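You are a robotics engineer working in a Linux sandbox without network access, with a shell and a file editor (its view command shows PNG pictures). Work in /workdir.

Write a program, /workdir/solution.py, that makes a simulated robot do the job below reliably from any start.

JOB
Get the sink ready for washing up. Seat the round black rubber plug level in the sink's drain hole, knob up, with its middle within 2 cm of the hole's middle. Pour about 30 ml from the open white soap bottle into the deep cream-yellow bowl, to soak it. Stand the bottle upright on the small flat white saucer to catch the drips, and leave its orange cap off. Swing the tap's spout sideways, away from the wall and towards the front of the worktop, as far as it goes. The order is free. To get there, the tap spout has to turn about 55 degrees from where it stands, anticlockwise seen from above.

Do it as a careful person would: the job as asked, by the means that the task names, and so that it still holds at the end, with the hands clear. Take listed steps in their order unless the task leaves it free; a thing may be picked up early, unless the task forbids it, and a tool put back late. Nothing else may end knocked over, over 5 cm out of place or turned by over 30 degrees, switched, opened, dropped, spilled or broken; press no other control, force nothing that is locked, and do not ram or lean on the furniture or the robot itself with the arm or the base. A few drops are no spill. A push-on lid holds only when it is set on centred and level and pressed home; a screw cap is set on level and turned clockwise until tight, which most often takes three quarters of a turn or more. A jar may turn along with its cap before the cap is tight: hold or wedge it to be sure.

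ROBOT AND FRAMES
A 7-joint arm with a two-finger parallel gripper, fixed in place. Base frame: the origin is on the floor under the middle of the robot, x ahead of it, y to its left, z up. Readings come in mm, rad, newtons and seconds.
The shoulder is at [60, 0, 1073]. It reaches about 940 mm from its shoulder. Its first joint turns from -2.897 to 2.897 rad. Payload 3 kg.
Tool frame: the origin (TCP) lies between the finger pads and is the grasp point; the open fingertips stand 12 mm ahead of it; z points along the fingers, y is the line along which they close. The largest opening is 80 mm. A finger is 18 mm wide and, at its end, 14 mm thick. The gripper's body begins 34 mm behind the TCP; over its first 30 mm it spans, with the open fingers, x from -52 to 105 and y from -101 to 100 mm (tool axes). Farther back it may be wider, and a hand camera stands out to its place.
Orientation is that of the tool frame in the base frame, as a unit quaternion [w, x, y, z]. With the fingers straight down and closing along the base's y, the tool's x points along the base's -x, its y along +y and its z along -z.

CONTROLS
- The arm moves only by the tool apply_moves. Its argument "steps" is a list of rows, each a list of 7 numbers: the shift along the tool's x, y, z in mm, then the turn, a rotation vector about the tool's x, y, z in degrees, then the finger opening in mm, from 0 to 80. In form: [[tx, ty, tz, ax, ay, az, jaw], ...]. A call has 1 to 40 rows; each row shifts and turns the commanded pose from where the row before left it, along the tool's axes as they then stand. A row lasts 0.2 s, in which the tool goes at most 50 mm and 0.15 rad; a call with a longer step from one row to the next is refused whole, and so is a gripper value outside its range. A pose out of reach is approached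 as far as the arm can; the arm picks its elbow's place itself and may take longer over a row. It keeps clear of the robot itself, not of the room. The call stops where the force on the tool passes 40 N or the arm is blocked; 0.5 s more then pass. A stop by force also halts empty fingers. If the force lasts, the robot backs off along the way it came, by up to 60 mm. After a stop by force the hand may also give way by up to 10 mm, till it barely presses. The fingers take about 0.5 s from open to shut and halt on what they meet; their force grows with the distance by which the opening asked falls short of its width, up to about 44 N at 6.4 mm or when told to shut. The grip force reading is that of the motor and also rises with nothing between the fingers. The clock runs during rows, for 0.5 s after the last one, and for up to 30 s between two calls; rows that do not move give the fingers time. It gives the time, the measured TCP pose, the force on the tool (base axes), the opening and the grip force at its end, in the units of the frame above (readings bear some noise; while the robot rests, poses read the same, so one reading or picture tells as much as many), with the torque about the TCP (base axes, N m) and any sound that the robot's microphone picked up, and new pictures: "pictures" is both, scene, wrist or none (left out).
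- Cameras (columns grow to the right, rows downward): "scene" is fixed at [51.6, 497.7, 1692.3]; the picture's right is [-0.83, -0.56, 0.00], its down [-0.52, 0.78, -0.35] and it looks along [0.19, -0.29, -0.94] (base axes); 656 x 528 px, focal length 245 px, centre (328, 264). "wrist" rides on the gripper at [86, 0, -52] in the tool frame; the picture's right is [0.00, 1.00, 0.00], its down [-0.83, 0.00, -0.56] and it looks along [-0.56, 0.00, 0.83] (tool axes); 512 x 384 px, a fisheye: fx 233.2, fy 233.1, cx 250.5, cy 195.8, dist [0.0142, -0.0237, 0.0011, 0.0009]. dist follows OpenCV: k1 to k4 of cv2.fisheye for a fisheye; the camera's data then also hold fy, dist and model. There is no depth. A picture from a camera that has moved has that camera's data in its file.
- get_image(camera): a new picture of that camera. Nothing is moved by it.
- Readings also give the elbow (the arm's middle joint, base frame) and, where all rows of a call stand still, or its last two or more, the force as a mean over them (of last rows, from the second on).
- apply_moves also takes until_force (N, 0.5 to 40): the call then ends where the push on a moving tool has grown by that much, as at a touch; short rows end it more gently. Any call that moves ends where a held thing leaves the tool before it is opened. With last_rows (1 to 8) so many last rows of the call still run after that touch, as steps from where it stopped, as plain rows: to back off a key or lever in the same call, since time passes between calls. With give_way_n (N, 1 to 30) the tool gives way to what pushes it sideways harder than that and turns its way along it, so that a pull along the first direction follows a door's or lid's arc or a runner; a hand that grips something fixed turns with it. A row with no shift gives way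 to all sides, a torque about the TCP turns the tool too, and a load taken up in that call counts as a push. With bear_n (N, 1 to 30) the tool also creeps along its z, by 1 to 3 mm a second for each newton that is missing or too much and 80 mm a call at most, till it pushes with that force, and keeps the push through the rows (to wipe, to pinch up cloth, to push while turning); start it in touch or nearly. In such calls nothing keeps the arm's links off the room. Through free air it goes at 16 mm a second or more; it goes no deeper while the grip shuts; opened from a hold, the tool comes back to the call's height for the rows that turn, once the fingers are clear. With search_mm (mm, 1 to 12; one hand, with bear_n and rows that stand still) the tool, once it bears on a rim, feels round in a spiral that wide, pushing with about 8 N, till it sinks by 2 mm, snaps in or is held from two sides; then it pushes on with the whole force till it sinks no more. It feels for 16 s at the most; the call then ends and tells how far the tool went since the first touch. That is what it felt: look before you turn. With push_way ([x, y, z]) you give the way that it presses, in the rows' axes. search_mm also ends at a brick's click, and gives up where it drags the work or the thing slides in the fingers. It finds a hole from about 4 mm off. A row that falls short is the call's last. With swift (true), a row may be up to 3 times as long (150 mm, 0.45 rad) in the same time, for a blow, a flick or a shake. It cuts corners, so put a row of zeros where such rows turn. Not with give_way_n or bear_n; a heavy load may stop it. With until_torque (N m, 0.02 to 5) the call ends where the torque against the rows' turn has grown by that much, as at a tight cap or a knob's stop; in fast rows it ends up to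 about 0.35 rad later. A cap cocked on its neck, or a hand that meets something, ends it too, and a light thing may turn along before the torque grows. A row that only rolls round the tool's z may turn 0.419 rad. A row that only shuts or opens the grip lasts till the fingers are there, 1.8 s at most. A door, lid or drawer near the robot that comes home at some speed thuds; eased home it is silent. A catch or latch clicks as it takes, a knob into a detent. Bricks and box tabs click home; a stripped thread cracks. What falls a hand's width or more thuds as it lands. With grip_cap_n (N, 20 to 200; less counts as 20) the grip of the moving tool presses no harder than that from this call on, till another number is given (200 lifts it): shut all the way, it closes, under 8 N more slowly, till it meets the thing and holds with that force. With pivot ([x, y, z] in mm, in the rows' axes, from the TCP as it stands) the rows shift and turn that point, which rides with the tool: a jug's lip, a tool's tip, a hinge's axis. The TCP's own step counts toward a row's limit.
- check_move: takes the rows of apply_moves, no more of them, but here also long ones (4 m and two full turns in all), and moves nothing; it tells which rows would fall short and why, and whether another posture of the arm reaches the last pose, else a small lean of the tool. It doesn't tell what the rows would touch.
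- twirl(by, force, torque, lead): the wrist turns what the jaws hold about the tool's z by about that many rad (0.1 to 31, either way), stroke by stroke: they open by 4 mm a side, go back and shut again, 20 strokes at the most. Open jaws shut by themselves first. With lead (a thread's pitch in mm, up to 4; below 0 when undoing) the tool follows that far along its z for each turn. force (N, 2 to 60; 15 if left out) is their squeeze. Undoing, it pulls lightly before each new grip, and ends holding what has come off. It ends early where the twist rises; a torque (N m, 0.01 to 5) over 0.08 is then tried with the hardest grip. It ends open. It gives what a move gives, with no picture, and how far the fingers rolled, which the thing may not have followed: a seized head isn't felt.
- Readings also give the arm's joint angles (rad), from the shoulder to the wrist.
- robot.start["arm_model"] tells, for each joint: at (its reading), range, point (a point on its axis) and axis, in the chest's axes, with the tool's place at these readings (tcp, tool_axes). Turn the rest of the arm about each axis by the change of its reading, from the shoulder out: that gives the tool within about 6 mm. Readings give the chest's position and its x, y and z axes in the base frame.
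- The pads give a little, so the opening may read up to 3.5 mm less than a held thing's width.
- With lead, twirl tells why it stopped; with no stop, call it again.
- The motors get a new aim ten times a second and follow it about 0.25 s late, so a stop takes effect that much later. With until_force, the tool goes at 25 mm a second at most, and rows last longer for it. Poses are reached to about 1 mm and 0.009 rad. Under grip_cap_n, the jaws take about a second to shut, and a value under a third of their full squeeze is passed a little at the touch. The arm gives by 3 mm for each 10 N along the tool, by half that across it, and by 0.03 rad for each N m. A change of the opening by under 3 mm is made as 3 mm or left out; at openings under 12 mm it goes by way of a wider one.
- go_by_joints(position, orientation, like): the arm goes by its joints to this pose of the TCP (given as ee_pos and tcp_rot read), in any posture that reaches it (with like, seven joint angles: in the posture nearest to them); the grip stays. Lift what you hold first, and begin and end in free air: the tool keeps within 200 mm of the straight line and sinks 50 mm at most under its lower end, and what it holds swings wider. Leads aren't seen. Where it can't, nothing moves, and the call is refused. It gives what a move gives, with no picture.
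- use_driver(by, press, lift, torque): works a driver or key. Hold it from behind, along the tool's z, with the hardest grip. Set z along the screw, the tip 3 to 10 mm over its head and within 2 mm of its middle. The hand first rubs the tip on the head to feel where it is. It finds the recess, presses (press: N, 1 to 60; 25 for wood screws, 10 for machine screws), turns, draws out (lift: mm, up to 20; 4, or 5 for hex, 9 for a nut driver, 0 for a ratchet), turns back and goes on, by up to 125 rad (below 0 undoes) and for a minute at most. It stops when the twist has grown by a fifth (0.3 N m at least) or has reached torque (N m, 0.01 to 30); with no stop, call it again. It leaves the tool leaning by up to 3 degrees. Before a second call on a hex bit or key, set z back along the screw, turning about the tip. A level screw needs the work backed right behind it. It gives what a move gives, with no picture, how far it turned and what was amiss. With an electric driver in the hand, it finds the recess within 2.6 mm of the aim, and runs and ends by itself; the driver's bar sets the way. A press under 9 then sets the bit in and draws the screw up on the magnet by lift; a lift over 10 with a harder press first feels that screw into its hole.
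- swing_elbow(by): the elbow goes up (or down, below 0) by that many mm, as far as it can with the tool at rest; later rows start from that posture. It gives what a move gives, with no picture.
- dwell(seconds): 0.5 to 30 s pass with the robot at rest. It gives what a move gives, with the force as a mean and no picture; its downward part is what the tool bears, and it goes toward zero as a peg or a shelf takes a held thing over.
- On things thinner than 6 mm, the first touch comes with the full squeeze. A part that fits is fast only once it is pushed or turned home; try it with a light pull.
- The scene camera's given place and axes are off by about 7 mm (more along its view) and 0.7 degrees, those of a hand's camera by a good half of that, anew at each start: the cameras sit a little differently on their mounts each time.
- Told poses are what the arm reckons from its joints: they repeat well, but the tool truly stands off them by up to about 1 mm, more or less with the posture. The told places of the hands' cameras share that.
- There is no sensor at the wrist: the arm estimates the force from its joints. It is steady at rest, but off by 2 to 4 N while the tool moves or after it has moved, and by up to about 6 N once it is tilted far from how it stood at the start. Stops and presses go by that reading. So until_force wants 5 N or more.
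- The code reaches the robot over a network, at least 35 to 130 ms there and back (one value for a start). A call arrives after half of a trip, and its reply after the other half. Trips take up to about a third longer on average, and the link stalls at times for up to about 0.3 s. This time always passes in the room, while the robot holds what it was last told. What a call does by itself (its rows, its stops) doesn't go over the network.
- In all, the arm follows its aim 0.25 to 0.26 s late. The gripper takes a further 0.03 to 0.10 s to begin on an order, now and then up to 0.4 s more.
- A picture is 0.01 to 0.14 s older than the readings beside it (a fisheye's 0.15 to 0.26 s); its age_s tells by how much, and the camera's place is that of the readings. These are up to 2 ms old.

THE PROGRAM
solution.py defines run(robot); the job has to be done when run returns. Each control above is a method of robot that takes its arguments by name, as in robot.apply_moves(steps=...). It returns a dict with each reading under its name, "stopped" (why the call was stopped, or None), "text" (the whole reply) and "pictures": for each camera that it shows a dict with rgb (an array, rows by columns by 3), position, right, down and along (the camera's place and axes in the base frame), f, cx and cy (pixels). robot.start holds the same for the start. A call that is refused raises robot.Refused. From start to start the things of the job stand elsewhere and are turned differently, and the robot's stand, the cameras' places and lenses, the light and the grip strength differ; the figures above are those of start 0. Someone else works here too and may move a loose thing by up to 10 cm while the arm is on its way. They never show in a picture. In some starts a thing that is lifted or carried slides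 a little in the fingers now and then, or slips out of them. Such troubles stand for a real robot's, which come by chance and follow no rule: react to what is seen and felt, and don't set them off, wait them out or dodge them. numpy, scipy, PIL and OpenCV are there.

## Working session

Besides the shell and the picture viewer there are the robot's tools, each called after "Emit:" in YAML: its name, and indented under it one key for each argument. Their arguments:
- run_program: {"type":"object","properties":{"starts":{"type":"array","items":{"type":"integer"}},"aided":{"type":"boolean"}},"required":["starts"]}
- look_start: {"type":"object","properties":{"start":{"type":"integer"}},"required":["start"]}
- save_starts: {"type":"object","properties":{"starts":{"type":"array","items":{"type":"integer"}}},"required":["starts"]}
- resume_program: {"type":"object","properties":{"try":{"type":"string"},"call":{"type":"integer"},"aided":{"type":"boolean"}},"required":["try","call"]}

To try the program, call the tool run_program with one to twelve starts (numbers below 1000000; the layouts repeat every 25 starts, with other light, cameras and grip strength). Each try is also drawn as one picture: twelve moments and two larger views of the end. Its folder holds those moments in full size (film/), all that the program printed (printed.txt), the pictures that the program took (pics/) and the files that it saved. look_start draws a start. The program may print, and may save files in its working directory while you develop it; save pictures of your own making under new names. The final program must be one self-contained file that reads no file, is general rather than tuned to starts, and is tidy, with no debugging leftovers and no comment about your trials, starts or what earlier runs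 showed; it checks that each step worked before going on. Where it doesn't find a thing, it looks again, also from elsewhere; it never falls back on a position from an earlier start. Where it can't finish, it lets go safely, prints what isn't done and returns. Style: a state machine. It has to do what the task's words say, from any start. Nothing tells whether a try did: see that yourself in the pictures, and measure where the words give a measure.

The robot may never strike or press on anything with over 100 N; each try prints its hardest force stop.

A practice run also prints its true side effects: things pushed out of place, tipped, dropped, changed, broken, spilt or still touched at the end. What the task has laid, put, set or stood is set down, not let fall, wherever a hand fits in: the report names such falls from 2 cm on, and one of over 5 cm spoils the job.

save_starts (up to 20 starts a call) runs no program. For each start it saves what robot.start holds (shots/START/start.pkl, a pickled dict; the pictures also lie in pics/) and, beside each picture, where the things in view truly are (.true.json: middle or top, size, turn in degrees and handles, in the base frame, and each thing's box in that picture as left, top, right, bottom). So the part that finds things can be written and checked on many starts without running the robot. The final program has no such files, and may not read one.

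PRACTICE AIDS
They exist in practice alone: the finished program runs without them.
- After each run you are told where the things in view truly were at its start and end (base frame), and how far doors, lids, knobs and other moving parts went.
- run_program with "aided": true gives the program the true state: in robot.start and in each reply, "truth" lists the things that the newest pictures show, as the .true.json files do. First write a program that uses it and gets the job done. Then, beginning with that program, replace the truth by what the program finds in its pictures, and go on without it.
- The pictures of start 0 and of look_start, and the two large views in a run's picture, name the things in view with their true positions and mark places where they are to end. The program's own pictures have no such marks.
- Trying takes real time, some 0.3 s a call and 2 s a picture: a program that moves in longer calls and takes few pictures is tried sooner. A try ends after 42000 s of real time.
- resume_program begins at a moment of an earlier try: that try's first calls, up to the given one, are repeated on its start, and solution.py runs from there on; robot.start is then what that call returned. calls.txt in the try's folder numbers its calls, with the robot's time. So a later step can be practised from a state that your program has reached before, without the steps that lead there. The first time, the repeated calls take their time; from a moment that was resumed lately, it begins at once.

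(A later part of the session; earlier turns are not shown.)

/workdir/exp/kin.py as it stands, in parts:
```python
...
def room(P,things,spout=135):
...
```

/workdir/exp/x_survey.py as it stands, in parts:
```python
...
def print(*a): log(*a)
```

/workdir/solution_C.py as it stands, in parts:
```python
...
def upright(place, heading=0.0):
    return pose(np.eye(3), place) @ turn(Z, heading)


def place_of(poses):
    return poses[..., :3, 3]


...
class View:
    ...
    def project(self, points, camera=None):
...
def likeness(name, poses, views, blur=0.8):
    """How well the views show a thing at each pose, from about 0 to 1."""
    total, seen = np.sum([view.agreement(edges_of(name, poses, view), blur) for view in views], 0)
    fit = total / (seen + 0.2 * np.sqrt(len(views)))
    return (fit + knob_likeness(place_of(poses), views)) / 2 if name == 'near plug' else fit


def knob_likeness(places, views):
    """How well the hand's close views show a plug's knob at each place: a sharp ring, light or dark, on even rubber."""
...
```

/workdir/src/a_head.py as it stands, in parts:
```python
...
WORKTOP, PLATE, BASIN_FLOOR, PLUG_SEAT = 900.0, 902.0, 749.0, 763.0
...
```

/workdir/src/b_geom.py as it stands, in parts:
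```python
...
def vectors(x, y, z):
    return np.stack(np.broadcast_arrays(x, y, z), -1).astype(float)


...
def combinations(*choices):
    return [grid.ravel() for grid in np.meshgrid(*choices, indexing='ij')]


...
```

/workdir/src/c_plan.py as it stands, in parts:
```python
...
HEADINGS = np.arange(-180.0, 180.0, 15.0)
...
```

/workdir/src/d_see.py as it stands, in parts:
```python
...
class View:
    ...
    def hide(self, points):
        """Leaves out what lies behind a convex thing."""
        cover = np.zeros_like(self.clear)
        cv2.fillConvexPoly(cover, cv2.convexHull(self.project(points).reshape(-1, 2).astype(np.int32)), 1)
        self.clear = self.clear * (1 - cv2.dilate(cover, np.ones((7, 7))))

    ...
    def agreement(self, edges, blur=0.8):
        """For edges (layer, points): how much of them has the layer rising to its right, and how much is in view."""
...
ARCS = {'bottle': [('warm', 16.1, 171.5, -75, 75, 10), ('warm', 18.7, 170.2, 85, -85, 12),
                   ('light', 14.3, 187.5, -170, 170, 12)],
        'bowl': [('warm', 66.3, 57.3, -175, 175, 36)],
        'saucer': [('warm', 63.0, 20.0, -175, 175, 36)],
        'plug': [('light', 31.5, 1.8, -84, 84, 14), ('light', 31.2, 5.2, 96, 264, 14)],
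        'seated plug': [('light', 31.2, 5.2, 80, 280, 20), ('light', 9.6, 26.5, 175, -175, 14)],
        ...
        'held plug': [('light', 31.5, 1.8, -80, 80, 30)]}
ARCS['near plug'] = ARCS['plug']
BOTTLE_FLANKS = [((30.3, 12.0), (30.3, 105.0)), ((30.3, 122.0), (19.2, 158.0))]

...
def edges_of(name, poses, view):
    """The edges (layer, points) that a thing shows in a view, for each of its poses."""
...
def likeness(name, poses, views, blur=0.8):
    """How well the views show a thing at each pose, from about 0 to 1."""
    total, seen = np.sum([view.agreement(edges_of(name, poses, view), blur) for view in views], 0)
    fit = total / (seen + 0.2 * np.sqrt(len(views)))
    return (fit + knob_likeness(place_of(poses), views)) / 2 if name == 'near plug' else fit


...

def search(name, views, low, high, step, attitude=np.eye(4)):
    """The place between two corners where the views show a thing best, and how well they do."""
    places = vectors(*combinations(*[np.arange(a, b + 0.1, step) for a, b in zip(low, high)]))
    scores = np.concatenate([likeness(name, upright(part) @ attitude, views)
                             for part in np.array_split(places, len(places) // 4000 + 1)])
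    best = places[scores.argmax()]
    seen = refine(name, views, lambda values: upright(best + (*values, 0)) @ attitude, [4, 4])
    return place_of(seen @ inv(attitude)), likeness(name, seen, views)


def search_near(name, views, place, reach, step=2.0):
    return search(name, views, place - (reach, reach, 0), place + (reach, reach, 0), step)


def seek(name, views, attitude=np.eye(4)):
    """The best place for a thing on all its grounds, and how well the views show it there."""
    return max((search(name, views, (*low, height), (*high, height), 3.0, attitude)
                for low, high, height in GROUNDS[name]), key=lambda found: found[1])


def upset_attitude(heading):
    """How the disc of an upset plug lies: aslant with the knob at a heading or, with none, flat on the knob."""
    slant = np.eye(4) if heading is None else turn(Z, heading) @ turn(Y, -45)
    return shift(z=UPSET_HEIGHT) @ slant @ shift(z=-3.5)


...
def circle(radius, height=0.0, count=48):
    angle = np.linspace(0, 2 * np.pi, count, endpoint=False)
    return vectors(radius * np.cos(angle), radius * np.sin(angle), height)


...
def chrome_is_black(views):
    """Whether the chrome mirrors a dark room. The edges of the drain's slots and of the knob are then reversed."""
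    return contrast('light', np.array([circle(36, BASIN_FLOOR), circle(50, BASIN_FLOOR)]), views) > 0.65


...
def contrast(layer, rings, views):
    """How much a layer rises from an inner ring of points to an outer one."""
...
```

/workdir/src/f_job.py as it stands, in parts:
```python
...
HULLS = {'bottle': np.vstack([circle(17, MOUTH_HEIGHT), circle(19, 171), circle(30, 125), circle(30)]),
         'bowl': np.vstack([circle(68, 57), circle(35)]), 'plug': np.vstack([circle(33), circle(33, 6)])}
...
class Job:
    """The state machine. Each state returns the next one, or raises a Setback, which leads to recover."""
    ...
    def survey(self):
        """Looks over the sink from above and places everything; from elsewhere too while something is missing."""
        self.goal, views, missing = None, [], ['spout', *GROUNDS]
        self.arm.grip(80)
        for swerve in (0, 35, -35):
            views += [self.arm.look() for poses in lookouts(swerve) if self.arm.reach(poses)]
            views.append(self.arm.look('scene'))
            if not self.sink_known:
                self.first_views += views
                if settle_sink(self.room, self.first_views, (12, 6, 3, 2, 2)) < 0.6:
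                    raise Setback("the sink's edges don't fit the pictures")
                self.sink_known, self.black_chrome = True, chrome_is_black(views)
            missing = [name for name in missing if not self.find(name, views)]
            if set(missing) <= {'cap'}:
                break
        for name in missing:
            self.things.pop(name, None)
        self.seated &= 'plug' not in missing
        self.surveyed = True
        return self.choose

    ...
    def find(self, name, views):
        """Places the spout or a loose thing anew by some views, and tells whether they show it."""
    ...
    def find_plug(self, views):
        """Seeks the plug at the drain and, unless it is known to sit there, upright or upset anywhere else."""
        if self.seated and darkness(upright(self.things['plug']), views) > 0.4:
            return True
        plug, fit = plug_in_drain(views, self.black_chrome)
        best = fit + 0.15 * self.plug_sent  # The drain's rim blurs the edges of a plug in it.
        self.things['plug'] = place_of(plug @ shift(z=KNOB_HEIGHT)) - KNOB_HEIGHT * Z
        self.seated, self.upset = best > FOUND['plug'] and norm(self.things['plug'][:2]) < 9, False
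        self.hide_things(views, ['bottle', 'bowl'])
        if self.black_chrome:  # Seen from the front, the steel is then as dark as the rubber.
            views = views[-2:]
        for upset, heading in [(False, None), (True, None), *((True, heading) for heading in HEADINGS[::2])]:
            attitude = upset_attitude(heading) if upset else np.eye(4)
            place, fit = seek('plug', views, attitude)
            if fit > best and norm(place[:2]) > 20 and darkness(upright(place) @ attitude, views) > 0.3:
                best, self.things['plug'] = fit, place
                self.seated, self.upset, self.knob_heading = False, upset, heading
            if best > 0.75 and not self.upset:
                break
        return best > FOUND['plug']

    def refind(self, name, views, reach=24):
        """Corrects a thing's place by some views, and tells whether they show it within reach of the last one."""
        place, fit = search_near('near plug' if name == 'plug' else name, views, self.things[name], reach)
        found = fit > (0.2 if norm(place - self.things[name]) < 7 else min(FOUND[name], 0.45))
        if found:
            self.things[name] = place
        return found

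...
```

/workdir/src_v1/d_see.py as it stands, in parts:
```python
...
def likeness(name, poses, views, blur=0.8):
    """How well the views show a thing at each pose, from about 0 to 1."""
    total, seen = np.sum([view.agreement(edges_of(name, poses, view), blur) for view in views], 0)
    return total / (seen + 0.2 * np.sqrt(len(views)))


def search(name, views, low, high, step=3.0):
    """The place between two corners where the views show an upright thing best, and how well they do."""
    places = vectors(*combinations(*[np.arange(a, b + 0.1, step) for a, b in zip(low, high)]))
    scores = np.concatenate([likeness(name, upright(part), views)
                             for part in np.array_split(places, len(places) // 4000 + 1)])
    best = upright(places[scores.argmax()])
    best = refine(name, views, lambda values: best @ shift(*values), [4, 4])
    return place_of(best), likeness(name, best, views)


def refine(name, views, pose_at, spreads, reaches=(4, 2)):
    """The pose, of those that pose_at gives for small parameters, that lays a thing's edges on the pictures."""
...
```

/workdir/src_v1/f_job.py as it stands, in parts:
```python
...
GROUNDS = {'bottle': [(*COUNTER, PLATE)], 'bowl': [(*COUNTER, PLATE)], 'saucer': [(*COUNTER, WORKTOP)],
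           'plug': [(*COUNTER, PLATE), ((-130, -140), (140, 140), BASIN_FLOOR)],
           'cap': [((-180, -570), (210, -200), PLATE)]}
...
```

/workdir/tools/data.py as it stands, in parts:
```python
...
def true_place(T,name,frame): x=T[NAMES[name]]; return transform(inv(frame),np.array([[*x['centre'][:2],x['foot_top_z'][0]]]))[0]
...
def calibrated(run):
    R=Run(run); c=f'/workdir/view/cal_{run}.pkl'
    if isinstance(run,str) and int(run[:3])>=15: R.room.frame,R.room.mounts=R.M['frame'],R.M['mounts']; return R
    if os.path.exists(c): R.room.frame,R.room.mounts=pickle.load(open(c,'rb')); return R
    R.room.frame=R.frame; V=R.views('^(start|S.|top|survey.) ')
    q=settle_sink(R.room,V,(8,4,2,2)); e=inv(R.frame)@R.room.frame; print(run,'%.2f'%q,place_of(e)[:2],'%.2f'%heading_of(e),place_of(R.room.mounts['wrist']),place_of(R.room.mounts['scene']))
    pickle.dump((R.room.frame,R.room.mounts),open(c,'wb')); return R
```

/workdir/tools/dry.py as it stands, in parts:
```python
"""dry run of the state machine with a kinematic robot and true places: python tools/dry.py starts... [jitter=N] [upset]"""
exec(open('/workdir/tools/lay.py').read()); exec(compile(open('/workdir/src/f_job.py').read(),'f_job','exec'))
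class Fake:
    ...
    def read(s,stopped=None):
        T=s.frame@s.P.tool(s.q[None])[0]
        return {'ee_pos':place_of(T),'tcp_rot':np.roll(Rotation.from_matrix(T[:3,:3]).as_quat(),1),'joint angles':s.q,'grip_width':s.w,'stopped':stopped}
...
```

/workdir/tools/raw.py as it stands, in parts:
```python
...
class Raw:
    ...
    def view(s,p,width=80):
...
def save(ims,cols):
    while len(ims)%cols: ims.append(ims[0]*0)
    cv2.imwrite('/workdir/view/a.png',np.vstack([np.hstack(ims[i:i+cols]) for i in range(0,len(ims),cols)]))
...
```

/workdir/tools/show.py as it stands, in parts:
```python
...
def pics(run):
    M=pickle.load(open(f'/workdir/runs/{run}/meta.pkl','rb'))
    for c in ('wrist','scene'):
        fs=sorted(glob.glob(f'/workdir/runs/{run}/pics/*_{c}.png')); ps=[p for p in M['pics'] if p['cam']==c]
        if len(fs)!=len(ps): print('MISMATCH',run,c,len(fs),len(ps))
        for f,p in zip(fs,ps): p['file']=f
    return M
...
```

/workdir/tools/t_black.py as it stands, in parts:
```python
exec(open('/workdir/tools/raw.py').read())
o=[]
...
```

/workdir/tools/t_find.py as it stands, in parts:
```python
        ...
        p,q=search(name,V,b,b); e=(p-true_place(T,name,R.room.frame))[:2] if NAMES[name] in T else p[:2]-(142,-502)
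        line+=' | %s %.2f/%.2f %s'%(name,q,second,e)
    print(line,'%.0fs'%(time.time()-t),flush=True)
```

Emit:
run_program:
  starts: [122,224,264,292,297,35,102,110,281,234,248,233]
  aided: true

```text
start 122: the program ran to its end; ended at 62 s after 42 calls; force stops 0; side effects: none; picture: runs/034_start122/film.png
truly, at the start (base frame, mm): sink plug middle [515.0, 426.0, 915.0], turned 43.0 degrees; kitchen sink bowl top [223.0, 608.0, 749.0], turned -135.0 degrees; dish soap bottle middle [587.0, 492.0, 996.0], turned 38.0 degrees; yellow cereal bowl middle [505.0, 146.0, 932.0], turned -130.0 degrees; saucer middle [800.0, -34.0, 912.0], turned -180.0 degrees; tap spout middle [395.0, 608.0, 1085.0], turned to 20.0 degrees (shut -10.0, open 75.0)
truly, at the end (base frame, mm): sink plug middle [515.0, 426.0, 915.0], turned 43.0 degrees; kitchen sink bowl top [223.0, 608.0, 749.0], turned -135.0 degrees; dish soap bottle middle [587.0, 492.0, 996.0], turned 38.0 degrees; yellow cereal bowl middle [505.0, 146.0, 932.0], turned -130.0 degrees; saucer middle [800.0, -34.0, 912.0], turned -180.0 degrees; tap spout middle [395.0, 608.0, 1085.0], turned to 20.0 degrees (shut -10.0, open 75.0); kitchen tap lever middle [465.0, 537.0, 1000.0], turned to -0.0 degrees (shut 0.0, open 28.0); lid middle [679.0, 354.0, 910.0], turned -135.0 degrees
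truly, parts that move: tap spout turns from -10 (shut) to 75 (open) degrees: 20 at the start, 20 to 20 on the way, 20 at the end; kitchen tap lever turns from 0 (shut) to 28 (open) degrees: -0 at the start, -0 to -0 on the way, -0 at the end; kettle lid turns from 0 (shut) to 80 (open) degrees: -0 at the start, -0 to -0 on the way, -0 at the end

start 224: the program ran to its end; ended at 58 s after 41 calls; force stops 0; side effects: none; picture: runs/034_start224/film.png
truly, at the start (base frame, mm): sink plug middle [407.0, 307.0, 915.0], turned 176.0 degrees; kitchen sink bowl top [223.0, 608.0, 749.0], turned -135.0 degrees; dish soap bottle middle [585.0, 453.0, 996.0], turned -120.0 degrees; yellow cereal bowl middle [576.0, 274.0, 932.0], turned -124.0 degrees; saucer middle [733.0, -123.0, 912.0], turned 147.0 degrees; tap spout middle [395.0, 608.0, 1085.0], turned to 20.0 degrees (shut -10.0, open 75.0)
truly, at the end (base frame, mm): sink plug middle [407.0, 307.0, 915.0], turned 176.0 degrees; kitchen sink bowl top [223.0, 608.0, 749.0], turned -135.0 degrees; dish soap bottle middle [585.0, 453.0, 996.0], turned -120.0 degrees; yellow cereal bowl middle [576.0, 274.0, 932.0], turned -124.0 degrees; saucer middle [733.0, -123.0, 912.0], turned 147.0 degrees; tap spout middle [395.0, 608.0, 1085.0], turned to 20.0 degrees (shut -10.0, open 75.0); kitchen tap lever middle [465.0, 537.0, 1000.0], turned to -0.0 degrees (shut 0.0, open 28.0); lid middle [679.0, 354.0, 910.0], turned -135.0 degrees
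truly, parts that move: tap spout turns from -10 (shut) to 75 (open) degrees: 20 at the start, 20 to 20 on the way, 20 at the end; kitchen tap lever turns from 0 (shut) to 28 (open) degrees: -0 at the start, -0 to -0 on the way, -0 at the end; kettle lid turns from 0 (shut) to 80 (open) degrees: -0 at the start, -0 to -0 on the way, -0 at the end

start 264: the program ran to its end; ended at 55 s after 40 calls; force stops 0; side effects: none; picture: runs/034_start264/film.png
truly, at the start (base frame, mm): sink plug middle [409.0, 221.0, 915.0], turned 52.0 degrees; kitchen sink bowl top [294.0, 537.0, 749.0], turned -135.0 degrees; dish soap bottle middle [634.0, 278.0, 996.0], turned 106.0 degrees; yellow cereal bowl middle [536.0, 132.0, 932.0], turned -128.0 degrees; saucer middle [763.0, -70.0, 912.0], turned -80.0 degrees; tap spout middle [465.0, 537.0, 1085.0], turned to 20.0 degrees (shut -10.0, open 75.0)
truly, at the end (base frame, mm): sink plug middle [409.0, 221.0, 915.0], turned 52.0 degrees; kitchen sink bowl top [294.0, 537.0, 749.0], turned -135.0 degrees; dish soap bottle middle [634.0, 278.0, 996.0], turned 106.0 degrees; yellow cereal bowl middle [536.0, 132.0, 932.0], turned -128.0 degrees; saucer middle [763.0, -70.0, 912.0], turned -80.0 degrees; tap spout middle [465.0, 537.0, 1085.0], turned to 20.0 degrees (shut -10.0, open 75.0); kitchen tap lever middle [536.0, 466.0, 1000.0], turned to -0.0 degrees (shut 0.0, open 28.0); lid middle [750.0, 283.0, 910.0], turned -135.0 degrees
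truly, parts that move: tap spout turns from -10 (shut) to 75 (open) degrees: 20 at the start, 20 to 20 on the way, 20 at the end; kitchen tap lever turns from 0 (shut) to 28 (open) degrees: -0 at the start, -0 to -0 on the way, -0 at the end; kettle lid turns from 0 (shut) to 80 (open) degrees: -0 at the start, -0 to -0 on the way, -0 at the end

start 292: the program ran to its end; ended at 66 s after 48 calls; force stops 0; side effects: none; picture: runs/034_start292/film.png
truly, at the start (base frame, mm): sink plug middle [537.0, 161.0, 915.0], turned 173.0 degrees; kitchen sink bowl top [588.0, 472.0, 749.0], turned -180.0 degrees; dish soap bottle middle [662.0, 117.0, 996.0], turned 30.0 degrees; yellow cereal bowl middle [524.0, -6.0, 932.0], turned 96.0 degrees; saucer middle [517.0, -386.0, 912.0], turned -26.0 degrees; tap spout middle [709.0, 351.0, 1085.0], turned to 20.0 degrees (shut -10.0, open 75.0); kettle lid middle [828.0, -368.0, 1126.0], turned to -0.0 degrees (shut 0.0, open 80.0)
truly, at the end (base frame, mm): sink plug middle [537.0, 161.0, 915.0], turned 173.0 degrees; kitchen sink bowl top [588.0, 472.0, 749.0], turned -180.0 degrees; dish soap bottle middle [662.0, 117.0, 996.0], turned 30.0 degrees; yellow cereal bowl middle [524.0, -6.0, 932.0], turned 96.0 degrees; saucer middle [517.0, -386.0, 912.0], turned -26.0 degrees; tap spout middle [709.0, 351.0, 1085.0], turned to 20.0 degrees (shut -10.0, open 75.0); kitchen tap lever middle [708.0, 250.0, 1000.0], turned to -0.0 degrees (shut 0.0, open 28.0); lid middle [730.0, -30.0, 910.0], turned -180.0 degrees
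truly, parts that move: tap spout turns from -10 (shut) to 75 (open) degrees: 20 at the start, 20 to 20 on the way, 20 at the end; kettle lid turns from 0 (shut) to 80 (open) degrees: -0 at the start, -0 to -0 on the way, -0 at the end; kitchen tap lever turns from 0 (shut) to 28 (open) degrees: -0 at the start, -0 to -0 on the way, -0 at the end

start 297: the program ran to its end; ended at 61 s after 42 calls; force stops 0; side effects: none; picture: runs/034_start297/film.png
truly, at the start (base frame, mm): sink plug middle [515.0, 426.0, 915.0], turned 43.0 degrees; kitchen sink bowl top [223.0, 608.0, 749.0], turned -135.0 degrees; dish soap bottle middle [587.0, 492.0, 996.0], turned 38.0 degrees; yellow cereal bowl middle [505.0, 146.0, 932.0], turned -130.0 degrees; saucer middle [800.0, -34.0, 912.0], turned -180.0 degrees; tap spout middle [395.0, 608.0, 1085.0], turned to 20.0 degrees (shut -10.0, open 75.0)
truly, at the end (base frame, mm): sink plug middle [515.0, 426.0, 915.0], turned 43.0 degrees; kitchen sink bowl top [223.0, 608.0, 749.0], turned -135.0 degrees; dish soap bottle middle [587.0, 492.0, 996.0], turned 38.0 degrees; yellow cereal bowl middle [505.0, 146.0, 932.0], turned -130.0 degrees; saucer middle [800.0, -34.0, 912.0], turned -180.0 degrees; tap spout middle [395.0, 608.0, 1085.0], turned to 20.0 degrees (shut -10.0, open 75.0); kitchen tap lever middle [465.0, 537.0, 1000.0], turned to -0.0 degrees (shut 0.0, open 28.0); lid middle [679.0, 354.0, 910.0], turned -135.0 degrees
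truly, parts that move: tap spout turns from -10 (shut) to 75 (open) degrees: 20 at the start, 20 to 20 on the way, 20 at the end; kitchen tap lever turns from 0 (shut) to 28 (open) degrees: -0 at the start, -0 to -0 on the way, -0 at the end; kettle lid turns from 0 (shut) to 80 (open) degrees: -0 at the start, -0 to -0 on the way, -0 at the end

start 35: the program ran to its end; ended at 60 s after 43 calls; force stops 0; side effects: none; picture: runs/034_start35/film.png
truly, at the start (base frame, mm): sink plug middle [284.0, 414.0, 915.0], turned 125.0 degrees; kitchen sink bowl top [153.0, 679.0, 749.0], turned -135.0 degrees; dish soap bottle middle [542.0, 508.0, 996.0], turned 103.0 degrees; yellow cereal bowl middle [458.0, 317.0, 932.0], turned -63.0 degrees; saucer middle [591.0, 52.0, 912.0], turned -26.0 degrees; tap spout middle [324.0, 678.0, 1085.0], turned to 20.0 degrees (shut -10.0, open 75.0)
truly, at the end (base frame, mm): sink plug middle [284.0, 414.0, 915.0], turned 125.0 degrees; kitchen sink bowl top [153.0, 679.0, 749.0], turned -135.0 degrees; dish soap bottle middle [542.0, 508.0, 996.0], turned 103.0 degrees; yellow cereal bowl middle [458.0, 317.0, 932.0], turned -63.0 degrees; saucer middle [591.0, 52.0, 912.0], turned -26.0 degrees; tap spout middle [324.0, 678.0, 1085.0], turned to 20.0 degrees (shut -10.0, open 75.0); kitchen tap lever middle [395.0, 607.0, 1000.0], turned to -0.0 degrees (shut 0.0, open 28.0); lid middle [608.0, 424.0, 910.0], turned -135.0 degrees
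truly, parts that move: tap spout turns from -10 (shut) to 75 (open) degrees: 20 at the start, 20 to 20 on the way, 20 at the end; kitchen tap lever turns from 0 (shut) to 28 (open) degrees: -0 at the start, -0 to -0 on the way, -0 at the end; dishwasher program dial turns from 0 (shut) to 240 (open) degrees: 0 at the start, 0 to 0 on the way, 0 at the end; kettle lid turns from 0 (shut) to 80 (open) degrees: -0 at the start, -0 to -0 on the way, -0 at the end

start 102: the program ran to its end; ended at 63 s after 44 calls; force stops 0; side effects: none; picture: runs/034_start102/film.png
truly, at the start (base frame, mm): sink plug middle [432.0, 532.0, 915.0], turned 61.0 degrees; kitchen sink bowl top [223.0, 679.0, 749.0], turned -135.0 degrees; dish soap bottle middle [573.0, 521.0, 996.0], turned 51.0 degrees; yellow cereal bowl middle [431.0, 303.0, 932.0], turned 162.0 degrees; saucer middle [669.0, 33.0, 912.0], turned 152.0 degrees; tap spout middle [395.0, 678.0, 1085.0], turned to 20.0 degrees (shut -10.0, open 75.0)
truly, at the end (base frame, mm): sink plug middle [432.0, 532.0, 915.0], turned 61.0 degrees; kitchen sink bowl top [223.0, 679.0, 749.0], turned -135.0 degrees; dish soap bottle middle [573.0, 521.0, 996.0], turned 51.0 degrees; yellow cereal bowl middle [431.0, 303.0, 932.0], turned 162.0 degrees; saucer middle [669.0, 33.0, 912.0], turned 152.0 degrees; tap spout middle [395.0, 678.0, 1085.0], turned to 20.0 degrees (shut -10.0, open 75.0); kitchen tap lever middle [465.0, 607.0, 1000.0], turned to -0.0 degrees (shut 0.0, open 28.0); lid middle [679.0, 424.0, 910.0], turned -135.0 degrees
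truly, parts that move: tap spout turns from -10 (shut) to 75 (open) degrees: 20 at the start, 20 to 20 on the way, 20 at the end; kitchen tap lever turns from 0 (shut) to 28 (open) degrees: -0 at the start, -0 to -0 on the way, -0 at the end; dishwasher program dial turns from 0 (shut) to 240 (open) degrees: 0 at the start, 0 to 0 on the way, 0 at the end; kettle lid turns from 0 (shut) to 80 (open) degrees: -0 at the start, -0 to -0 on the way, -0 at the end

start 110: the program ran to its end; ended at 62 s after 42 calls; force stops 0; side effects: none; picture: runs/034_start110/film.png
truly, at the start (base frame, mm): sink plug middle [284.0, 414.0, 915.0], turned 125.0 degrees; kitchen sink bowl top [153.0, 679.0, 749.0], turned -135.0 degrees; dish soap bottle middle [542.0, 508.0, 996.0], turned 103.0 degrees; yellow cereal bowl middle [458.0, 317.0, 932.0], turned -63.0 degrees; saucer middle [591.0, 52.0, 912.0], turned -26.0 degrees; tap spout middle [324.0, 678.0, 1085.0], turned to 20.0 degrees (shut -10.0, open 75.0)
truly, at the end (base frame, mm): sink plug middle [284.0, 414.0, 915.0], turned 125.0 degrees; kitchen sink bowl top [153.0, 679.0, 749.0], turned -135.0 degrees; dish soap bottle middle [542.0, 508.0, 996.0], turned 103.0 degrees; yellow cereal bowl middle [458.0, 317.0, 932.0], turned -63.0 degrees; saucer middle [591.0, 52.0, 912.0], turned -26.0 degrees; tap spout middle [324.0, 678.0, 1085.0], turned to 20.0 degrees (shut -10.0, open 75.0); kitchen tap lever middle [395.0, 607.0, 1000.0], turned to -0.0 degrees (shut 0.0, open 28.0); lid middle [608.0, 424.0, 910.0], turned -135.0 degrees
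truly, parts that move: tap spout turns from -10 (shut) to 75 (open) degrees: 20 at the start, 20 to 20 on the way, 20 at the end; kitchen tap lever turns from 0 (shut) to 28 (open) degrees: -0 at the start, -0 to -0 on the way, -0 at the end; dishwasher program dial turns from 0 (shut) to 240 (open) degrees: 0 at the start, 0 to 0 on the way, 0 at the end; kettle lid turns from 0 (shut) to 80 (open) degrees: -0 at the start, -0 to -0 on the way, -0 at the end

start 281: the program ran to its end; ended at 64 s after 44 calls; force stops 0; side effects: none; picture: runs/034_start281/film.png
truly, at the start (base frame, mm): sink plug middle [606.0, 42.0, 915.0], turned -22.0 degrees; kitchen sink bowl top [588.0, 372.0, 749.0], turned 180.0 degrees; dish soap bottle middle [729.0, 47.0, 996.0], turned 129.0 degrees; yellow cereal bowl middle [598.0, -116.0, 932.0], turned -57.0 degrees; saucer middle [577.0, -538.0, 912.0], turned -71.0 degrees; tap spout middle [709.0, 250.0, 1085.0], turned to 20.0 degrees (shut -10.0, open 75.0); kitchen tap lever middle [709.0, 150.0, 1000.0], turned to -0.0 degrees (shut 0.0, open 28.0)
truly, at the end (base frame, mm): sink plug middle [606.0, 42.0, 915.0], turned -22.0 degrees; kitchen sink bowl top [588.0, 372.0, 749.0], turned 180.0 degrees; dish soap bottle middle [729.0, 47.0, 996.0], turned 129.0 degrees; yellow cereal bowl middle [598.0, -116.0, 932.0], turned -57.0 degrees; saucer middle [577.0, -538.0, 912.0], turned -71.0 degrees; tap spout middle [709.0, 250.0, 1085.0], turned to 20.0 degrees (shut -10.0, open 75.0); kitchen tap lever middle [709.0, 150.0, 1000.0], turned to -0.0 degrees (shut 0.0, open 28.0); lid middle [730.0, -130.0, 910.0], turned 180.0 degrees
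truly, parts that move: tap spout turns from -10 (shut) to 75 (open) degrees: 20 at the start, 20 to 20 on the way, 20 at the end; kitchen tap lever turns from 0 (shut) to 28 (open) degrees: -0 at the start, -0 to -0 on the way, -0 at the end; kettle lid turns from 0 (shut) to 80 (open) degrees: -0 at the start, -0 to -0 on the way, -0 at the end

start 234: the program ran to its end; ended at 66 s after 47 calls; force stops 0; side effects: none; picture: runs/034_start234/film.png
truly, at the start (base frame, mm): sink plug middle [495.0, -288.0, 915.0], turned 162.0 degrees; kitchen sink bowl top [638.0, 72.0, 749.0], turned -180.0 degrees; dish soap bottle middle [564.0, -175.0, 996.0], turned 46.0 degrees; yellow cereal bowl middle [641.0, -423.0, 932.0], turned -176.0 degrees; saucer middle [483.0, -781.0, 912.0], turned -63.0 degrees; tap spout middle [759.0, -49.0, 1085.0], turned to 20.0 degrees (shut -10.0, open 75.0); sink wall cupboard flap middle [659.0, 34.0, 1719.0], turned to 0.0 degrees (shut 0.0, open 88.0)
truly, at the end (base frame, mm): sink plug middle [495.0, -288.0, 915.0], turned 162.0 degrees; kitchen sink bowl top [638.0, 72.0, 749.0], turned -180.0 degrees; dish soap bottle middle [564.0, -175.0, 996.0], turned 46.0 degrees; yellow cereal bowl middle [641.0, -423.0, 932.0], turned -176.0 degrees; saucer middle [483.0, -781.0, 912.0], turned -63.0 degrees; tap spout middle [759.0, -49.0, 1085.0], turned to 20.0 degrees (shut -10.0, open 75.0); kitchen tap lever middle [758.0, -150.0, 1000.0], turned to -0.0 degrees (shut 0.0, open 28.0); lid middle [780.0, -430.0, 910.0], turned -180.0 degrees
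truly, parts that move: tap spout turns from -10 (shut) to 75 (open) degrees: 20 at the start, 20 to 20 on the way, 20 at the end; sink wall cupboard flap turns from 0 (shut) to 88 (open) degrees: 0 at the start, 0 to 0 on the way, 0 at the end; kitchen tap lever turns from 0 (shut) to 28 (open) degrees: -0 at the start, -0 to -0 on the way, -0 at the end; kettle lid turns from 0 (shut) to 80 (open) degrees: -0 at the start, -0 to -0 on the way, -0 at the end

start 248: the program ran to its end; ended at 54 s after 40 calls; force stops 0; side effects: none; picture: runs/034_start248/film.png
truly, at the start (base frame, mm): sink plug middle [455.0, 274.0, 915.0], turned -178.0 degrees; kitchen sink bowl top [294.0, 537.0, 749.0], turned -135.0 degrees; dish soap bottle middle [695.0, 384.0, 996.0], turned -127.0 degrees; yellow cereal bowl middle [575.0, 146.0, 932.0], turned 123.0 degrees; saucer middle [745.0, 48.0, 912.0], turned -82.0 degrees; tap spout middle [465.0, 537.0, 1085.0], turned to 20.0 degrees (shut -10.0, open 75.0); kitchen tap lever middle [536.0, 466.0, 1000.0], turned to -0.0 degrees (shut 0.0, open 28.0)
truly, at the end (base frame, mm): sink plug middle [455.0, 274.0, 915.0], turned -178.0 degrees; kitchen sink bowl top [294.0, 537.0, 749.0], turned -135.0 degrees; dish soap bottle middle [695.0, 384.0, 996.0], turned -127.0 degrees; yellow cereal bowl middle [575.0, 146.0, 932.0], turned 123.0 degrees; saucer middle [745.0, 48.0, 912.0], turned -82.0 degrees; tap spout middle [465.0, 537.0, 1085.0], turned to 20.0 degrees (shut -10.0, open 75.0); kitchen tap lever middle [536.0, 466.0, 1000.0], turned to -0.0 degrees (shut 0.0, open 28.0); lid middle [750.0, 283.0, 910.0], turned -135.0 degrees
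truly, parts that move: tap spout turns from -10 (shut) to 75 (open) degrees: 20 at the start, 20 to 20 on the way, 20 at the end; kitchen tap lever turns from 0 (shut) to 28 (open) degrees: -0 at the start, -0 to -0 on the way, -0 at the end; kettle lid turns from 0 (shut) to 80 (open) degrees: -0 at the start, -0 to -0 on the way, -0 at the end

start 233: the program ran to its end; ended at 61 s after 45 calls; force stops 0; side effects: none; picture: runs/034_start233/film.png
truly, at the start (base frame, mm): sink plug middle [660.0, 424.0, 915.0], turned -76.0 degrees; kitchen sink bowl top [436.0, 537.0, 749.0], turned -135.0 degrees; dish soap bottle middle [759.0, 316.0, 996.0], turned -5.0 degrees; yellow cereal bowl middle [645.0, 231.0, 932.0], turned 48.0 degrees; saucer middle [831.0, -4.0, 912.0], turned 131.0 degrees; tap spout middle [607.0, 537.0, 1085.0], turned to 20.0 degrees (shut -10.0, open 75.0)
truly, at the end (base frame, mm): sink plug middle [660.0, 424.0, 915.0], turned -76.0 degrees; kitchen sink bowl top [436.0, 537.0, 749.0], turned -135.0 degrees; dish soap bottle middle [759.0, 316.0, 996.0], turned -5.0 degrees; yellow cereal bowl middle [645.0, 231.0, 932.0], turned 48.0 degrees; saucer middle [831.0, -4.0, 912.0], turned 131.0 degrees; tap spout middle [607.0, 537.0, 1085.0], turned to 20.0 degrees (shut -10.0, open 75.0); kitchen tap lever middle [678.0, 466.0, 1000.0], turned to -0.0 degrees (shut 0.0, open 28.0); lid middle [891.0, 283.0, 910.0], turned -135.0 degrees
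truly, parts that move: tap spout turns from -10 (shut) to 75 (open) degrees: 20 at the start, 20 to 20 on the way, 20 at the end; kitchen tap lever turns from 0 (shut) to 28 (open) degrees: -0 at the start, -0 to -0 on the way, -0 at the end; kettle lid turns from 0 (shut) to 80 (open) degrees: -0 at the start, -0 to -0 on the way, -0 at the end
```

```bash
cd /workdir && cp solution_C.py solution.py; export OMP_NUM_THREADS=1 OPENBLAS_NUM_THREADS=1; for s in 122 224 264 292 297 35 102 110 281 234 248 233; do echo -n "$s $(grep chrome_is runs/034_start$s/log.txt | awk '{print $2}') $(grep -m1 spout_heading runs/034_start$s/log.txt) drain $(grep -m1 plug_in_drain runs/034_start$s/log.txt | sed 's/.*tilt//; s/true.*//') "; grep -m1 "search plug" runs/034_start$s/log.txt; done; grep "search plug" runs/034_start122/log.txt | sort -k7 | awk '{print}' | sed 's/true.*//' | sort -t']' -k2 -r | head -4
cat > /tmp/y1.py <<'E'
exec(open('/workdir/tools/raw.py').read())
ims=[]
for s in (122,297,224,264,292,110):
    R=calibrated('034_start%d'%s); t=true_place(R.pics[-1]['T'],'plug',R.room.frame)
    for p in [p for p in R.pics if p['tag'] in('survey','more')][:11]:
        v=R.view(p); c=v.project(t[None])[0]
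        im=cv2.imread(p['file']); d=norm(place_of(v.camera)-t); k=int(233*150/d)
        im=cv2.resize(cv2.getRectSubPix(im,(k,k),tuple(map(float,c))),(116,116),interpolation=cv2.INTER_CUBIC)
        im=np.clip(im.astype(float)*1.4,0,255).astype('u1')
        cv2.putText(im,'%d %.2f %.2f'%(s,likeness('plug',upright(t),[v]),knob_likeness(t,[v]) if v.name=='wrist' else 0),(1,11),0,.4,(0,255,0),1); ims.append(im)
save(ims,11)
E
python /tmp/y1.py
```

```text
122 True    spout_heading 133.5 0.68 drain  20.0/0.32     search plug 2 [  77.1 -335.1  902. ] 0.61 true [  78.2 -334.9  902. ]
224 True    spout_heading 134.5 0.72 drain  23.0/0.35     search plug 2 [ -82.4 -342.7  902. ] 0.78 true [ -83.4 -342.5  902. ]
264 True    spout_heading 134.5 0.78 drain  14.0/0.42     search plug 2 [-142.1 -305.   902. ] 0.80 true [-142.9 -304.4  902. ]
292 True    spout_heading 134.5 0.77 drain  29.1/0.39     search plug 2 [ -50.  -310.5  902. ] 0.82 true [ -50.4 -311.3  902. ]
297 False    spout_heading 134.5 0.68 drain  19.3/0.48     search plug 4 [  76.1 -334.7  902. ] 0.77 true [  76.7 -334.5  902. ]
35 True    spout_heading 134.5 0.75 drain  19.0/0.29     search plug 2 [ -94.1 -279.5  902. ] 0.80 true [ -95.1 -280.   902. ]
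102 True    spout_heading 134.0 0.77 drain  33.9/0.37     search plug 2 [  44.  -251.1  902. ] 0.80 true [  42.8 -249.3  902. ]
110 True    spout_heading 133.5 0.70 drain  22.7/0.00     search plug 2 [ -94. -279.  902.] 0.82 true [ -94.2 -277.6  902. ]
281 False    spout_heading 135.0 0.53 drain  12.6/0.00     search plug 4 [  17.5 -329.8  902. ] 0.82 true [  17.5 -329.3  902. ]
234 False    spout_heading 134.5 0.63 drain  31.1/0.00     search plug 4 [-142.8 -358.9  902. ] 0.82 true [-142.3 -359.1  902. ]
248 False    spout_heading 135.0 0.58 drain  30.0/0.00     search plug 4 [ -72.1 -299.6  902. ] 0.83 true [ -73.  -300.6  902. ]
233 False    spout_heading 134.5 0.55 drain  29.1/0.00     search plug 4 [  79.2 -238.7  902. ] 0.80 true [  78.1 -239.4  902. ]
   search plug 2 [  4.9 -18.3 749. ] 0.65 
   search plug 2 [ 221.7 -266.2  902. ] 0.61 
   search plug 2 [  77.1 -335.1  902. ] 0.61 
   search plug 2 [ -5.7   5.4 749. ] 0.59 
```

View /workdir/view/a.png

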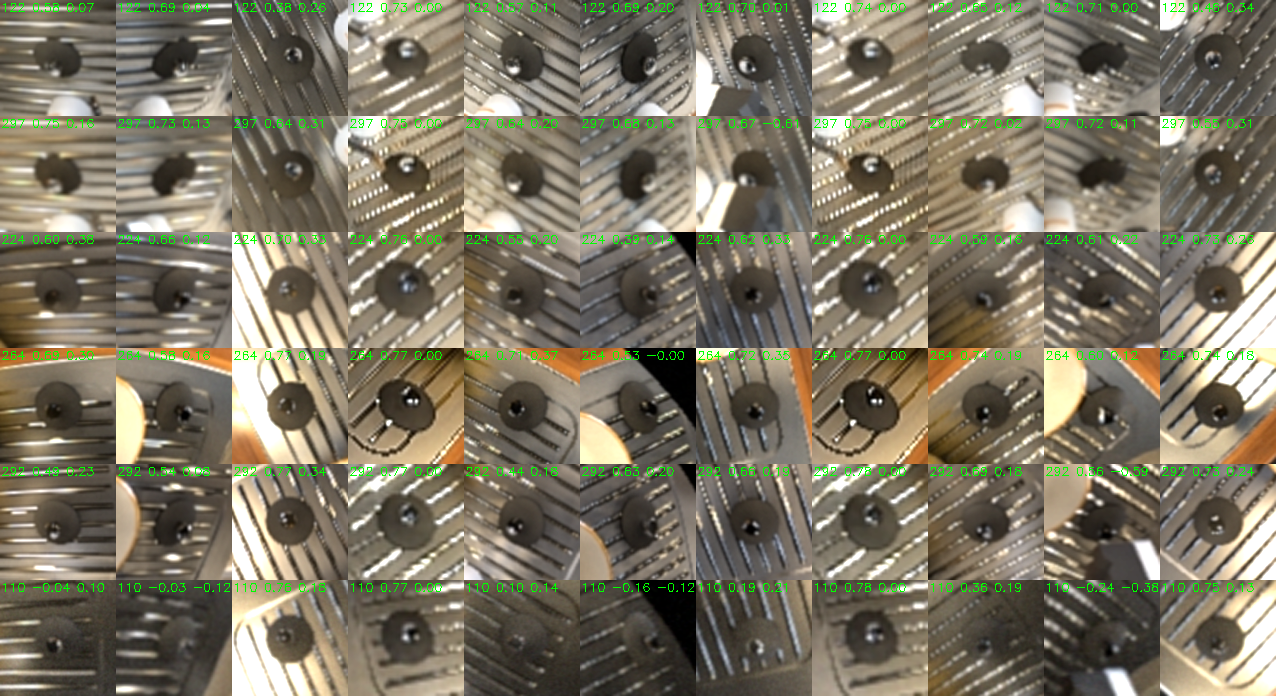

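```bash
cd /workdir && export OMP_NUM_THREADS=1 OPENBLAS_NUM_THREADS=1; cat > /tmp/y2.py <<'E'
exec(open('/workdir/tools/raw.py').read()); exec(compile(open('/workdir/src/f_job.py').read(),'f_job','exec'))
P=np.vstack([vectors(*combinations(np.arange(lo[0],hi[0],3.),np.arange(lo[1],hi[1],3.)),h) for lo,hi,h in GROUNDS['plug']])
for s in sys.argv[1:]:
    R=calibrated('034_start'+s); T=R.pics[-1]['T']; t=true_place(T,'plug',R.room.frame); ps=[p for p in R.pics if p['tag'] in('survey','more')]
    G=[[]]
    for p in ps:
        G[-1].append(p)
        if p['cam']=='scene': G.append([])
    for g,ps in enumerate(G[:-1]):
        V=[R.view(p) for p in ps]; c=contrast('light', np.array([circle(36, BASIN_FLOOR), circle(50, BASIN_FLOOR)]), V); c2=contrast('light', np.array([circle(30, BASIN_FLOOR), circle(54, BASIN_FLOOR)]), V)
        for v in V:
            for n in('bottle','bowl'): v.hide(true_place(T,n,R.room.frame)+HULLS[n])
        res={}
        for att in [np.eye(4),upset_attitude(None)]+[upset_attitude(h) for h in HEADINGS[::4]]:
            M=np.array([v.agreement(edges_of('plug',upright(P)@att,v)) for v in V]); tot,seen=M[:,0],M[:,1]
            each=np.sort(tot/(seen+.14),0)
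            S={'all':tot.sum(0)/(seen.sum(0)+.4),'top2':each[-2:].mean(0),'top3':each[-3:].mean(0),'last2':tot[-2:].sum(0)/(seen[-2:].sum(0)+.28),'sc+best':(tot[-1]/(seen[-1]+.14)+(tot/(seen+.14))[:-1].max(0))/2}
            far=(norm(P-t,axis=1)>60)&(norm(P[:,:2],axis=1)>30)
            for k,x in S.items():
                r=res.setdefault(k,[x[norm(P-t,axis=1)<5].max(),0]); r[1]=max(r[1],x[far].max())
        print(s,g,len(V),'black %.2f %.2f'%(c,c2),*['%s %.2f/%.2f'%(k,*r) for k,r in res.items()],flush=True)
E
python /tmp/y2.py 122 224 264 292 297 35 > /tmp/o1 & python /tmp/y2.py 102 110 281 234 248 233 > /tmp/o2; wait; cat /tmp/o1 /tmp/o2
```

```text
122 0 4 black 0.75 0.93 all 0.67/0.55 top2 0.74/0.68 top3 0.70/0.56 last2 0.61/0.61 sc+best 0.74/0.60
122 1 4 black 0.70 0.90 all 0.73/0.57 top2 0.76/0.70 top3 0.75/0.64 last2 0.76/0.64 sc+best 0.76/0.60
122 2 4 black 0.73 1.05 all 0.70/0.50 top2 0.76/0.68 top3 0.74/0.55 last2 0.63/0.62 sc+best 0.76/0.58
224 0 4 black 1.02 1.71 all 0.74/0.50 top2 0.78/0.64 top3 0.73/0.61 last2 0.78/0.58 sc+best 0.78/0.64
224 1 4 black 1.14 1.67 all 0.66/0.51 top2 0.75/0.71 top3 0.71/0.55 last2 0.75/0.67 sc+best 0.75/0.62
224 2 4 black 1.12 1.70 all 0.73/0.58 top2 0.79/0.63 top3 0.73/0.53 last2 0.79/0.60 sc+best 0.79/0.63
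264 0 4 black 1.20 1.93 all 0.73/0.53 top2 0.80/0.70 top3 0.77/0.53 last2 0.80/0.60 sc+best 0.80/0.63
264 1 4 black 1.28 1.93 all 0.74/0.56 top2 0.79/0.76 top3 0.77/0.61 last2 0.78/0.61 sc+best 0.79/0.61
264 2 4 black 1.11 1.94 all 0.77/0.52 top2 0.81/0.68 top3 0.79/0.58 last2 0.79/0.59 sc+best 0.81/0.60
292 0 4 black 1.20 1.86 all 0.73/0.56 top2 0.80/0.72 top3 0.76/0.58 last2 0.80/0.56 sc+best 0.80/0.60
292 1 4 black 1.32 1.85 all 0.73/0.53 top2 0.78/0.76 top3 0.75/0.61 last2 0.76/0.74 sc+best 0.78/0.60
292 2 4 black 1.18 1.78 all 0.77/0.55 top2 0.79/0.72 top3 0.76/0.59 last2 0.79/0.60 sc+best 0.79/0.60
297 0 4 black 0.59 0.74 all 0.78/0.54 top2 0.79/0.77 top3 0.78/0.60 last2 0.72/0.60 sc+best 0.79/0.60
297 1 4 black 0.59 0.70 all 0.76/0.53 top2 0.76/0.75 top3 0.74/0.62 last2 0.77/0.64 sc+best 0.76/0.58
297 2 4 black 0.66 0.78 all 0.74/0.55 top2 0.77/0.75 top3 0.77/0.63 last2 0.68/0.60 sc+best 0.77/0.56
35 0 4 black 1.21 1.88 all 0.69/0.53 top2 0.80/0.69 top3 0.70/0.52 last2 0.80/0.65 sc+best 0.80/0.64
35 1 4 black 1.39 1.90 all 0.66/0.52 top2 0.73/0.75 top3 0.70/0.54 last2 0.73/0.61 sc+best 0.73/0.60
35 2 4 black 1.24 1.94 all 0.70/0.55 top2 0.79/0.67 top3 0.76/0.59 last2 0.79/0.63 sc+best 0.79/0.63
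102 0 4 black 1.00 1.90 all 0.83/0.51 top2 0.82/0.78 top3 0.81/0.54 last2 0.80/0.61 sc+best 0.82/0.61
102 1 4 black 1.19 1.84 all 0.77/0.52 top2 0.78/0.72 top3 0.77/0.57 last2 0.74/0.65 sc+best 0.78/0.58
102 2 4 black 1.23 2.06 all 0.77/0.59 top2 0.80/0.71 top3 0.75/0.58 last2 0.74/0.62 sc+best 0.80/0.57
110 0 4 black 0.90 1.66 all 0.44/0.52 top2 0.82/0.75 top3 0.56/0.58 last2 0.82/0.62 sc+best 0.82/0.61
110 1 4 black 0.96 1.73 all 0.35/0.52 top2 0.56/0.61 top3 0.43/0.53 last2 0.56/0.62 sc+best 0.56/0.60
110 2 4 black 0.91 1.74 all 0.52/0.48 top2 0.80/0.64 top3 0.64/0.49 last2 0.80/0.65 sc+best 0.80/0.62
281 0 4 black 0.36 0.43 all 0.81/0.57 top2 0.80/0.65 top3 0.79/0.55 last2 0.80/0.55 sc+best 0.80/0.63
281 1 4 black 0.38 0.52 all 0.77/0.59 top2 0.79/0.72 top3 0.76/0.59 last2 0.75/0.73 sc+best 0.79/0.61
281 2 4 black 0.33 0.27 all 0.81/0.54 top2 0.80/0.61 top3 0.80/0.58 last2 0.80/0.55 sc+best 0.80/0.59
234 0 4 black 0.19 0.19 all 0.80/0.55 top2 0.83/0.67 top3 0.82/0.63 last2 0.77/0.50 sc+best 0.77/0.61
234 1 4 black 0.17 0.16 all 0.79/0.55 top2 0.84/0.77 top3 0.81/0.58 last2 0.75/0.60 sc+best 0.75/0.62
234 2 4 black 0.16 0.13 all 0.77/0.51 top2 0.81/0.61 top3 0.78/0.60 last2 0.74/0.69 sc+best 0.74/0.61
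248 0 4 black 0.19 0.28 all 0.83/0.53 top2 0.85/0.78 top3 0.82/0.58 last2 0.85/0.59 sc+best 0.85/0.67
248 1 4 black 0.28 0.33 all 0.81/0.59 top2 0.84/0.68 top3 0.84/0.61 last2 0.84/0.60 sc+best 0.84/0.57
248 2 4 black 0.21 0.14 all 0.82/0.55 top2 0.84/0.71 top3 0.82/0.55 last2 0.84/0.64 sc+best 0.84/0.61
233 0 4 black 0.23 0.28 all 0.81/0.52 top2 0.79/0.60 top3 0.79/0.51 last2 0.77/0.55 sc+best 0.78/0.59
233 1 4 black 0.23 0.32 all 0.81/0.61 top2 0.80/0.66 top3 0.79/0.61 last2 0.76/0.68 sc+best 0.79/0.66
233 2 4 black 0.19 0.20 all 0.79/0.50 top2 0.78/0.64 top3 0.77/0.52 last2 0.77/0.58 sc+best 0.78/0.58
```

```bash
cd /workdir && export OMP_NUM_THREADS=1 OPENBLAS_NUM_THREADS=1 && python - <<'E'
p='src/d_see.py'; s=open(p).read()
def rep(a,b):
    global s
    assert s.count(a)==1,a
    s=s.replace(a,b)
rep("ARCS['near plug'] = ARCS['plug']\n","")
rep('''    fit = total / (seen + 0.2 * np.sqrt(len(views)))
    return (fit + knob_likeness(place_of(poses), views)) / 2 if name == 'near plug' else fit
''','''    return total / (seen + 0.2 * np.sqrt(len(views)))


def best_likeness(name, poses, views):
    """The likeness in each camera's best view alone, for a thing that fades into its ground from some sides."""
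    return np.mean([np.max([likeness(name, poses, [view]) for view in views if view.name == camera], 0)
                    for camera in {view.name for view in views}], 0)


def close_likeness(name, poses, views):
    """The likeness in close views, where the plug's knob counts as much as its rim."""
    fit = likeness(name, poses, views)
    return (fit + knob_likeness(place_of(poses), views)) / 2 if name == 'plug' else fit
''')
rep('''def search(name, views, low, high, step, attitude=np.eye(4)):''','''def search(name, views, low, high, step, rate, attitude=np.eye(4)):''')
rep('''np.concatenate([likeness(name, upright(part) @ attitude, views)''','''np.concatenate([rate(name, upright(part) @ attitude, views)''')
rep('''    return place_of(seen @ inv(attitude)), likeness(name, seen, views)''','''    return place_of(seen @ inv(attitude)), rate(name, seen, views)''')
rep('''def search_near(name, views, place, reach, step=2.0):
    return search(name, views, place - (reach, reach, 0), place + (reach, reach, 0), step)''','''def search_near(name, views, place, reach, step=2.0):
    return search(name, views, place - (reach, reach, 0), place + (reach, reach, 0), step, close_likeness)''')
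rep('''def seek(name, views, attitude=np.eye(4)):''','''def seek(name, views, rate=likeness, attitude=np.eye(4)):''')
rep('''(*high, height), 3.0, attitude)''','''(*high, height), 3.0, rate, attitude)''')
rep("circle(50, BASIN_FLOOR)]), views) > 0.65","circle(50, BASIN_FLOOR)]), views) > 0.5")
open(p,'w').write(s)
p='src/f_job.py'; s=open(p).read()
rep("search_near('near plug' if name == 'plug' else name, views,","search_near(name, views,")
rep('''        if self.black_chrome:  # Seen from the front, the steel is then as dark as the rubber.
            views = views[-2:]
''','')
rep("seek('plug', views, attitude)","seek('plug', views, best_likeness if self.black_chrome else likeness, attitude)")
rep('''        for swerve in (0, 35, -35):
''','''        for swerve in np.roll((0, 35, -35), max(self.tries.values()) // 3):  # Setbacks call for other views.
''')
open(p,'w').write(s)
E
cat > tools/t_survey.py <<'E'
exec(open('/workdir/tools/raw.py').read()); exec(compile(open('/workdir/src/f_job.py').read(),'f_job','exec'))
for s in sys.argv[1:]:
    R=calibrated('034_start'+s); T=R.pics[-1]['T']; G=[[]]
    for p in [p for p in R.pics if p['tag'] in('survey','more')]:
        G[-1].append(p)
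        if p['cam']=='scene': G.append([])
    black=chrome_is_black([R.view(p) for p in G[0]]); o=[]
    for g,ps in enumerate(G[:-1]):
        V=[R.view(p) for p in ps]; j=Job.__new__(Job); j.room=R.room; j.things={}; j.seated=j.swung=j.plug_sent=False; j.black_chrome=black; t=time.process_time()
        ok={n:j.find(n,V) for n in ['spout',*GROUNDS]}
        o.append(' '.join('-' if not k else '%.0f'%R.room.spout if n=='spout' else '%.0f'%norm((j.things[n]-true_place(T,n,R.room.frame))[:2]) for n,k in ok.items())+' UPSET'*j.upset+' (%.0fs)'%(time.process_time()-t))
    print(s,black,' | '.join(o),flush=True)
E
python tools/t_survey.py 122 224 264 292 281 234 > /tmp/o1 & python tools/t_survey.py 297 35 102 110 248 233 > /tmp/o2; wait; cat /tmp/o1 /tmp/o2
```

```text
122 True 134 0 1 1 1 2 (15s) | 134 0 1 1 2 2 (15s) | 134 1 1 1 2 2 (15s)
224 True 134 2 2 2 1 0 (15s) | 134 1 1 1 1 1 (15s) | 135 0 2 2 1 0 (15s)
264 True 134 1 1 2 1 0 (6s) | 134 0 1 0 0 1 (14s) | 134 1 1 1 1 0 (6s)
292 True 134 1 1 0 1 1 (6s) | 134 0 1 1 2 1 (15s) | 135 1 1 1 2 1 (6s)
281 False 135 2 1 1 1 0 (5s) | 134 1 1 1 1 0 (5s) | 135 1 1 0 1 1 (5s)
234 False 134 1 1 0 1 1 (5s) | 134 1 1 0 1 1 (6s) | 134 1 1 1 1 1 (6s)
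297 True 134 2 2 1 1 1 (15s) | 134 2 1 2 1 1 (15s) | 134 1 1 0 1 1 (15s)
35 True 134 2 2 1 0 1 (6s) | 134 1 1 1 1 1 (16s) | 134 1 1 2 1 0 (6s)
102 True 134 2 0 3 2 2 (6s) | 134 2 1 2 1 1 (15s) | 134 2 0 1 1 1 (6s)
110 True 134 3 2 3 1 1 (5s) | 134 2 1 2 1 280 (15s) | 134 0 1 3 4 1 (6s)
248 False 135 2 1 1 1 1 (6s) | 135 2 1 1 1 1 (6s) | 135 2 1 0 1 1 (6s)
233 False 134 2 3 1 2 1 (5s) | 134 2 3 2 2 1 (5s) | 134 1 3 2 1 1 (5s)
```

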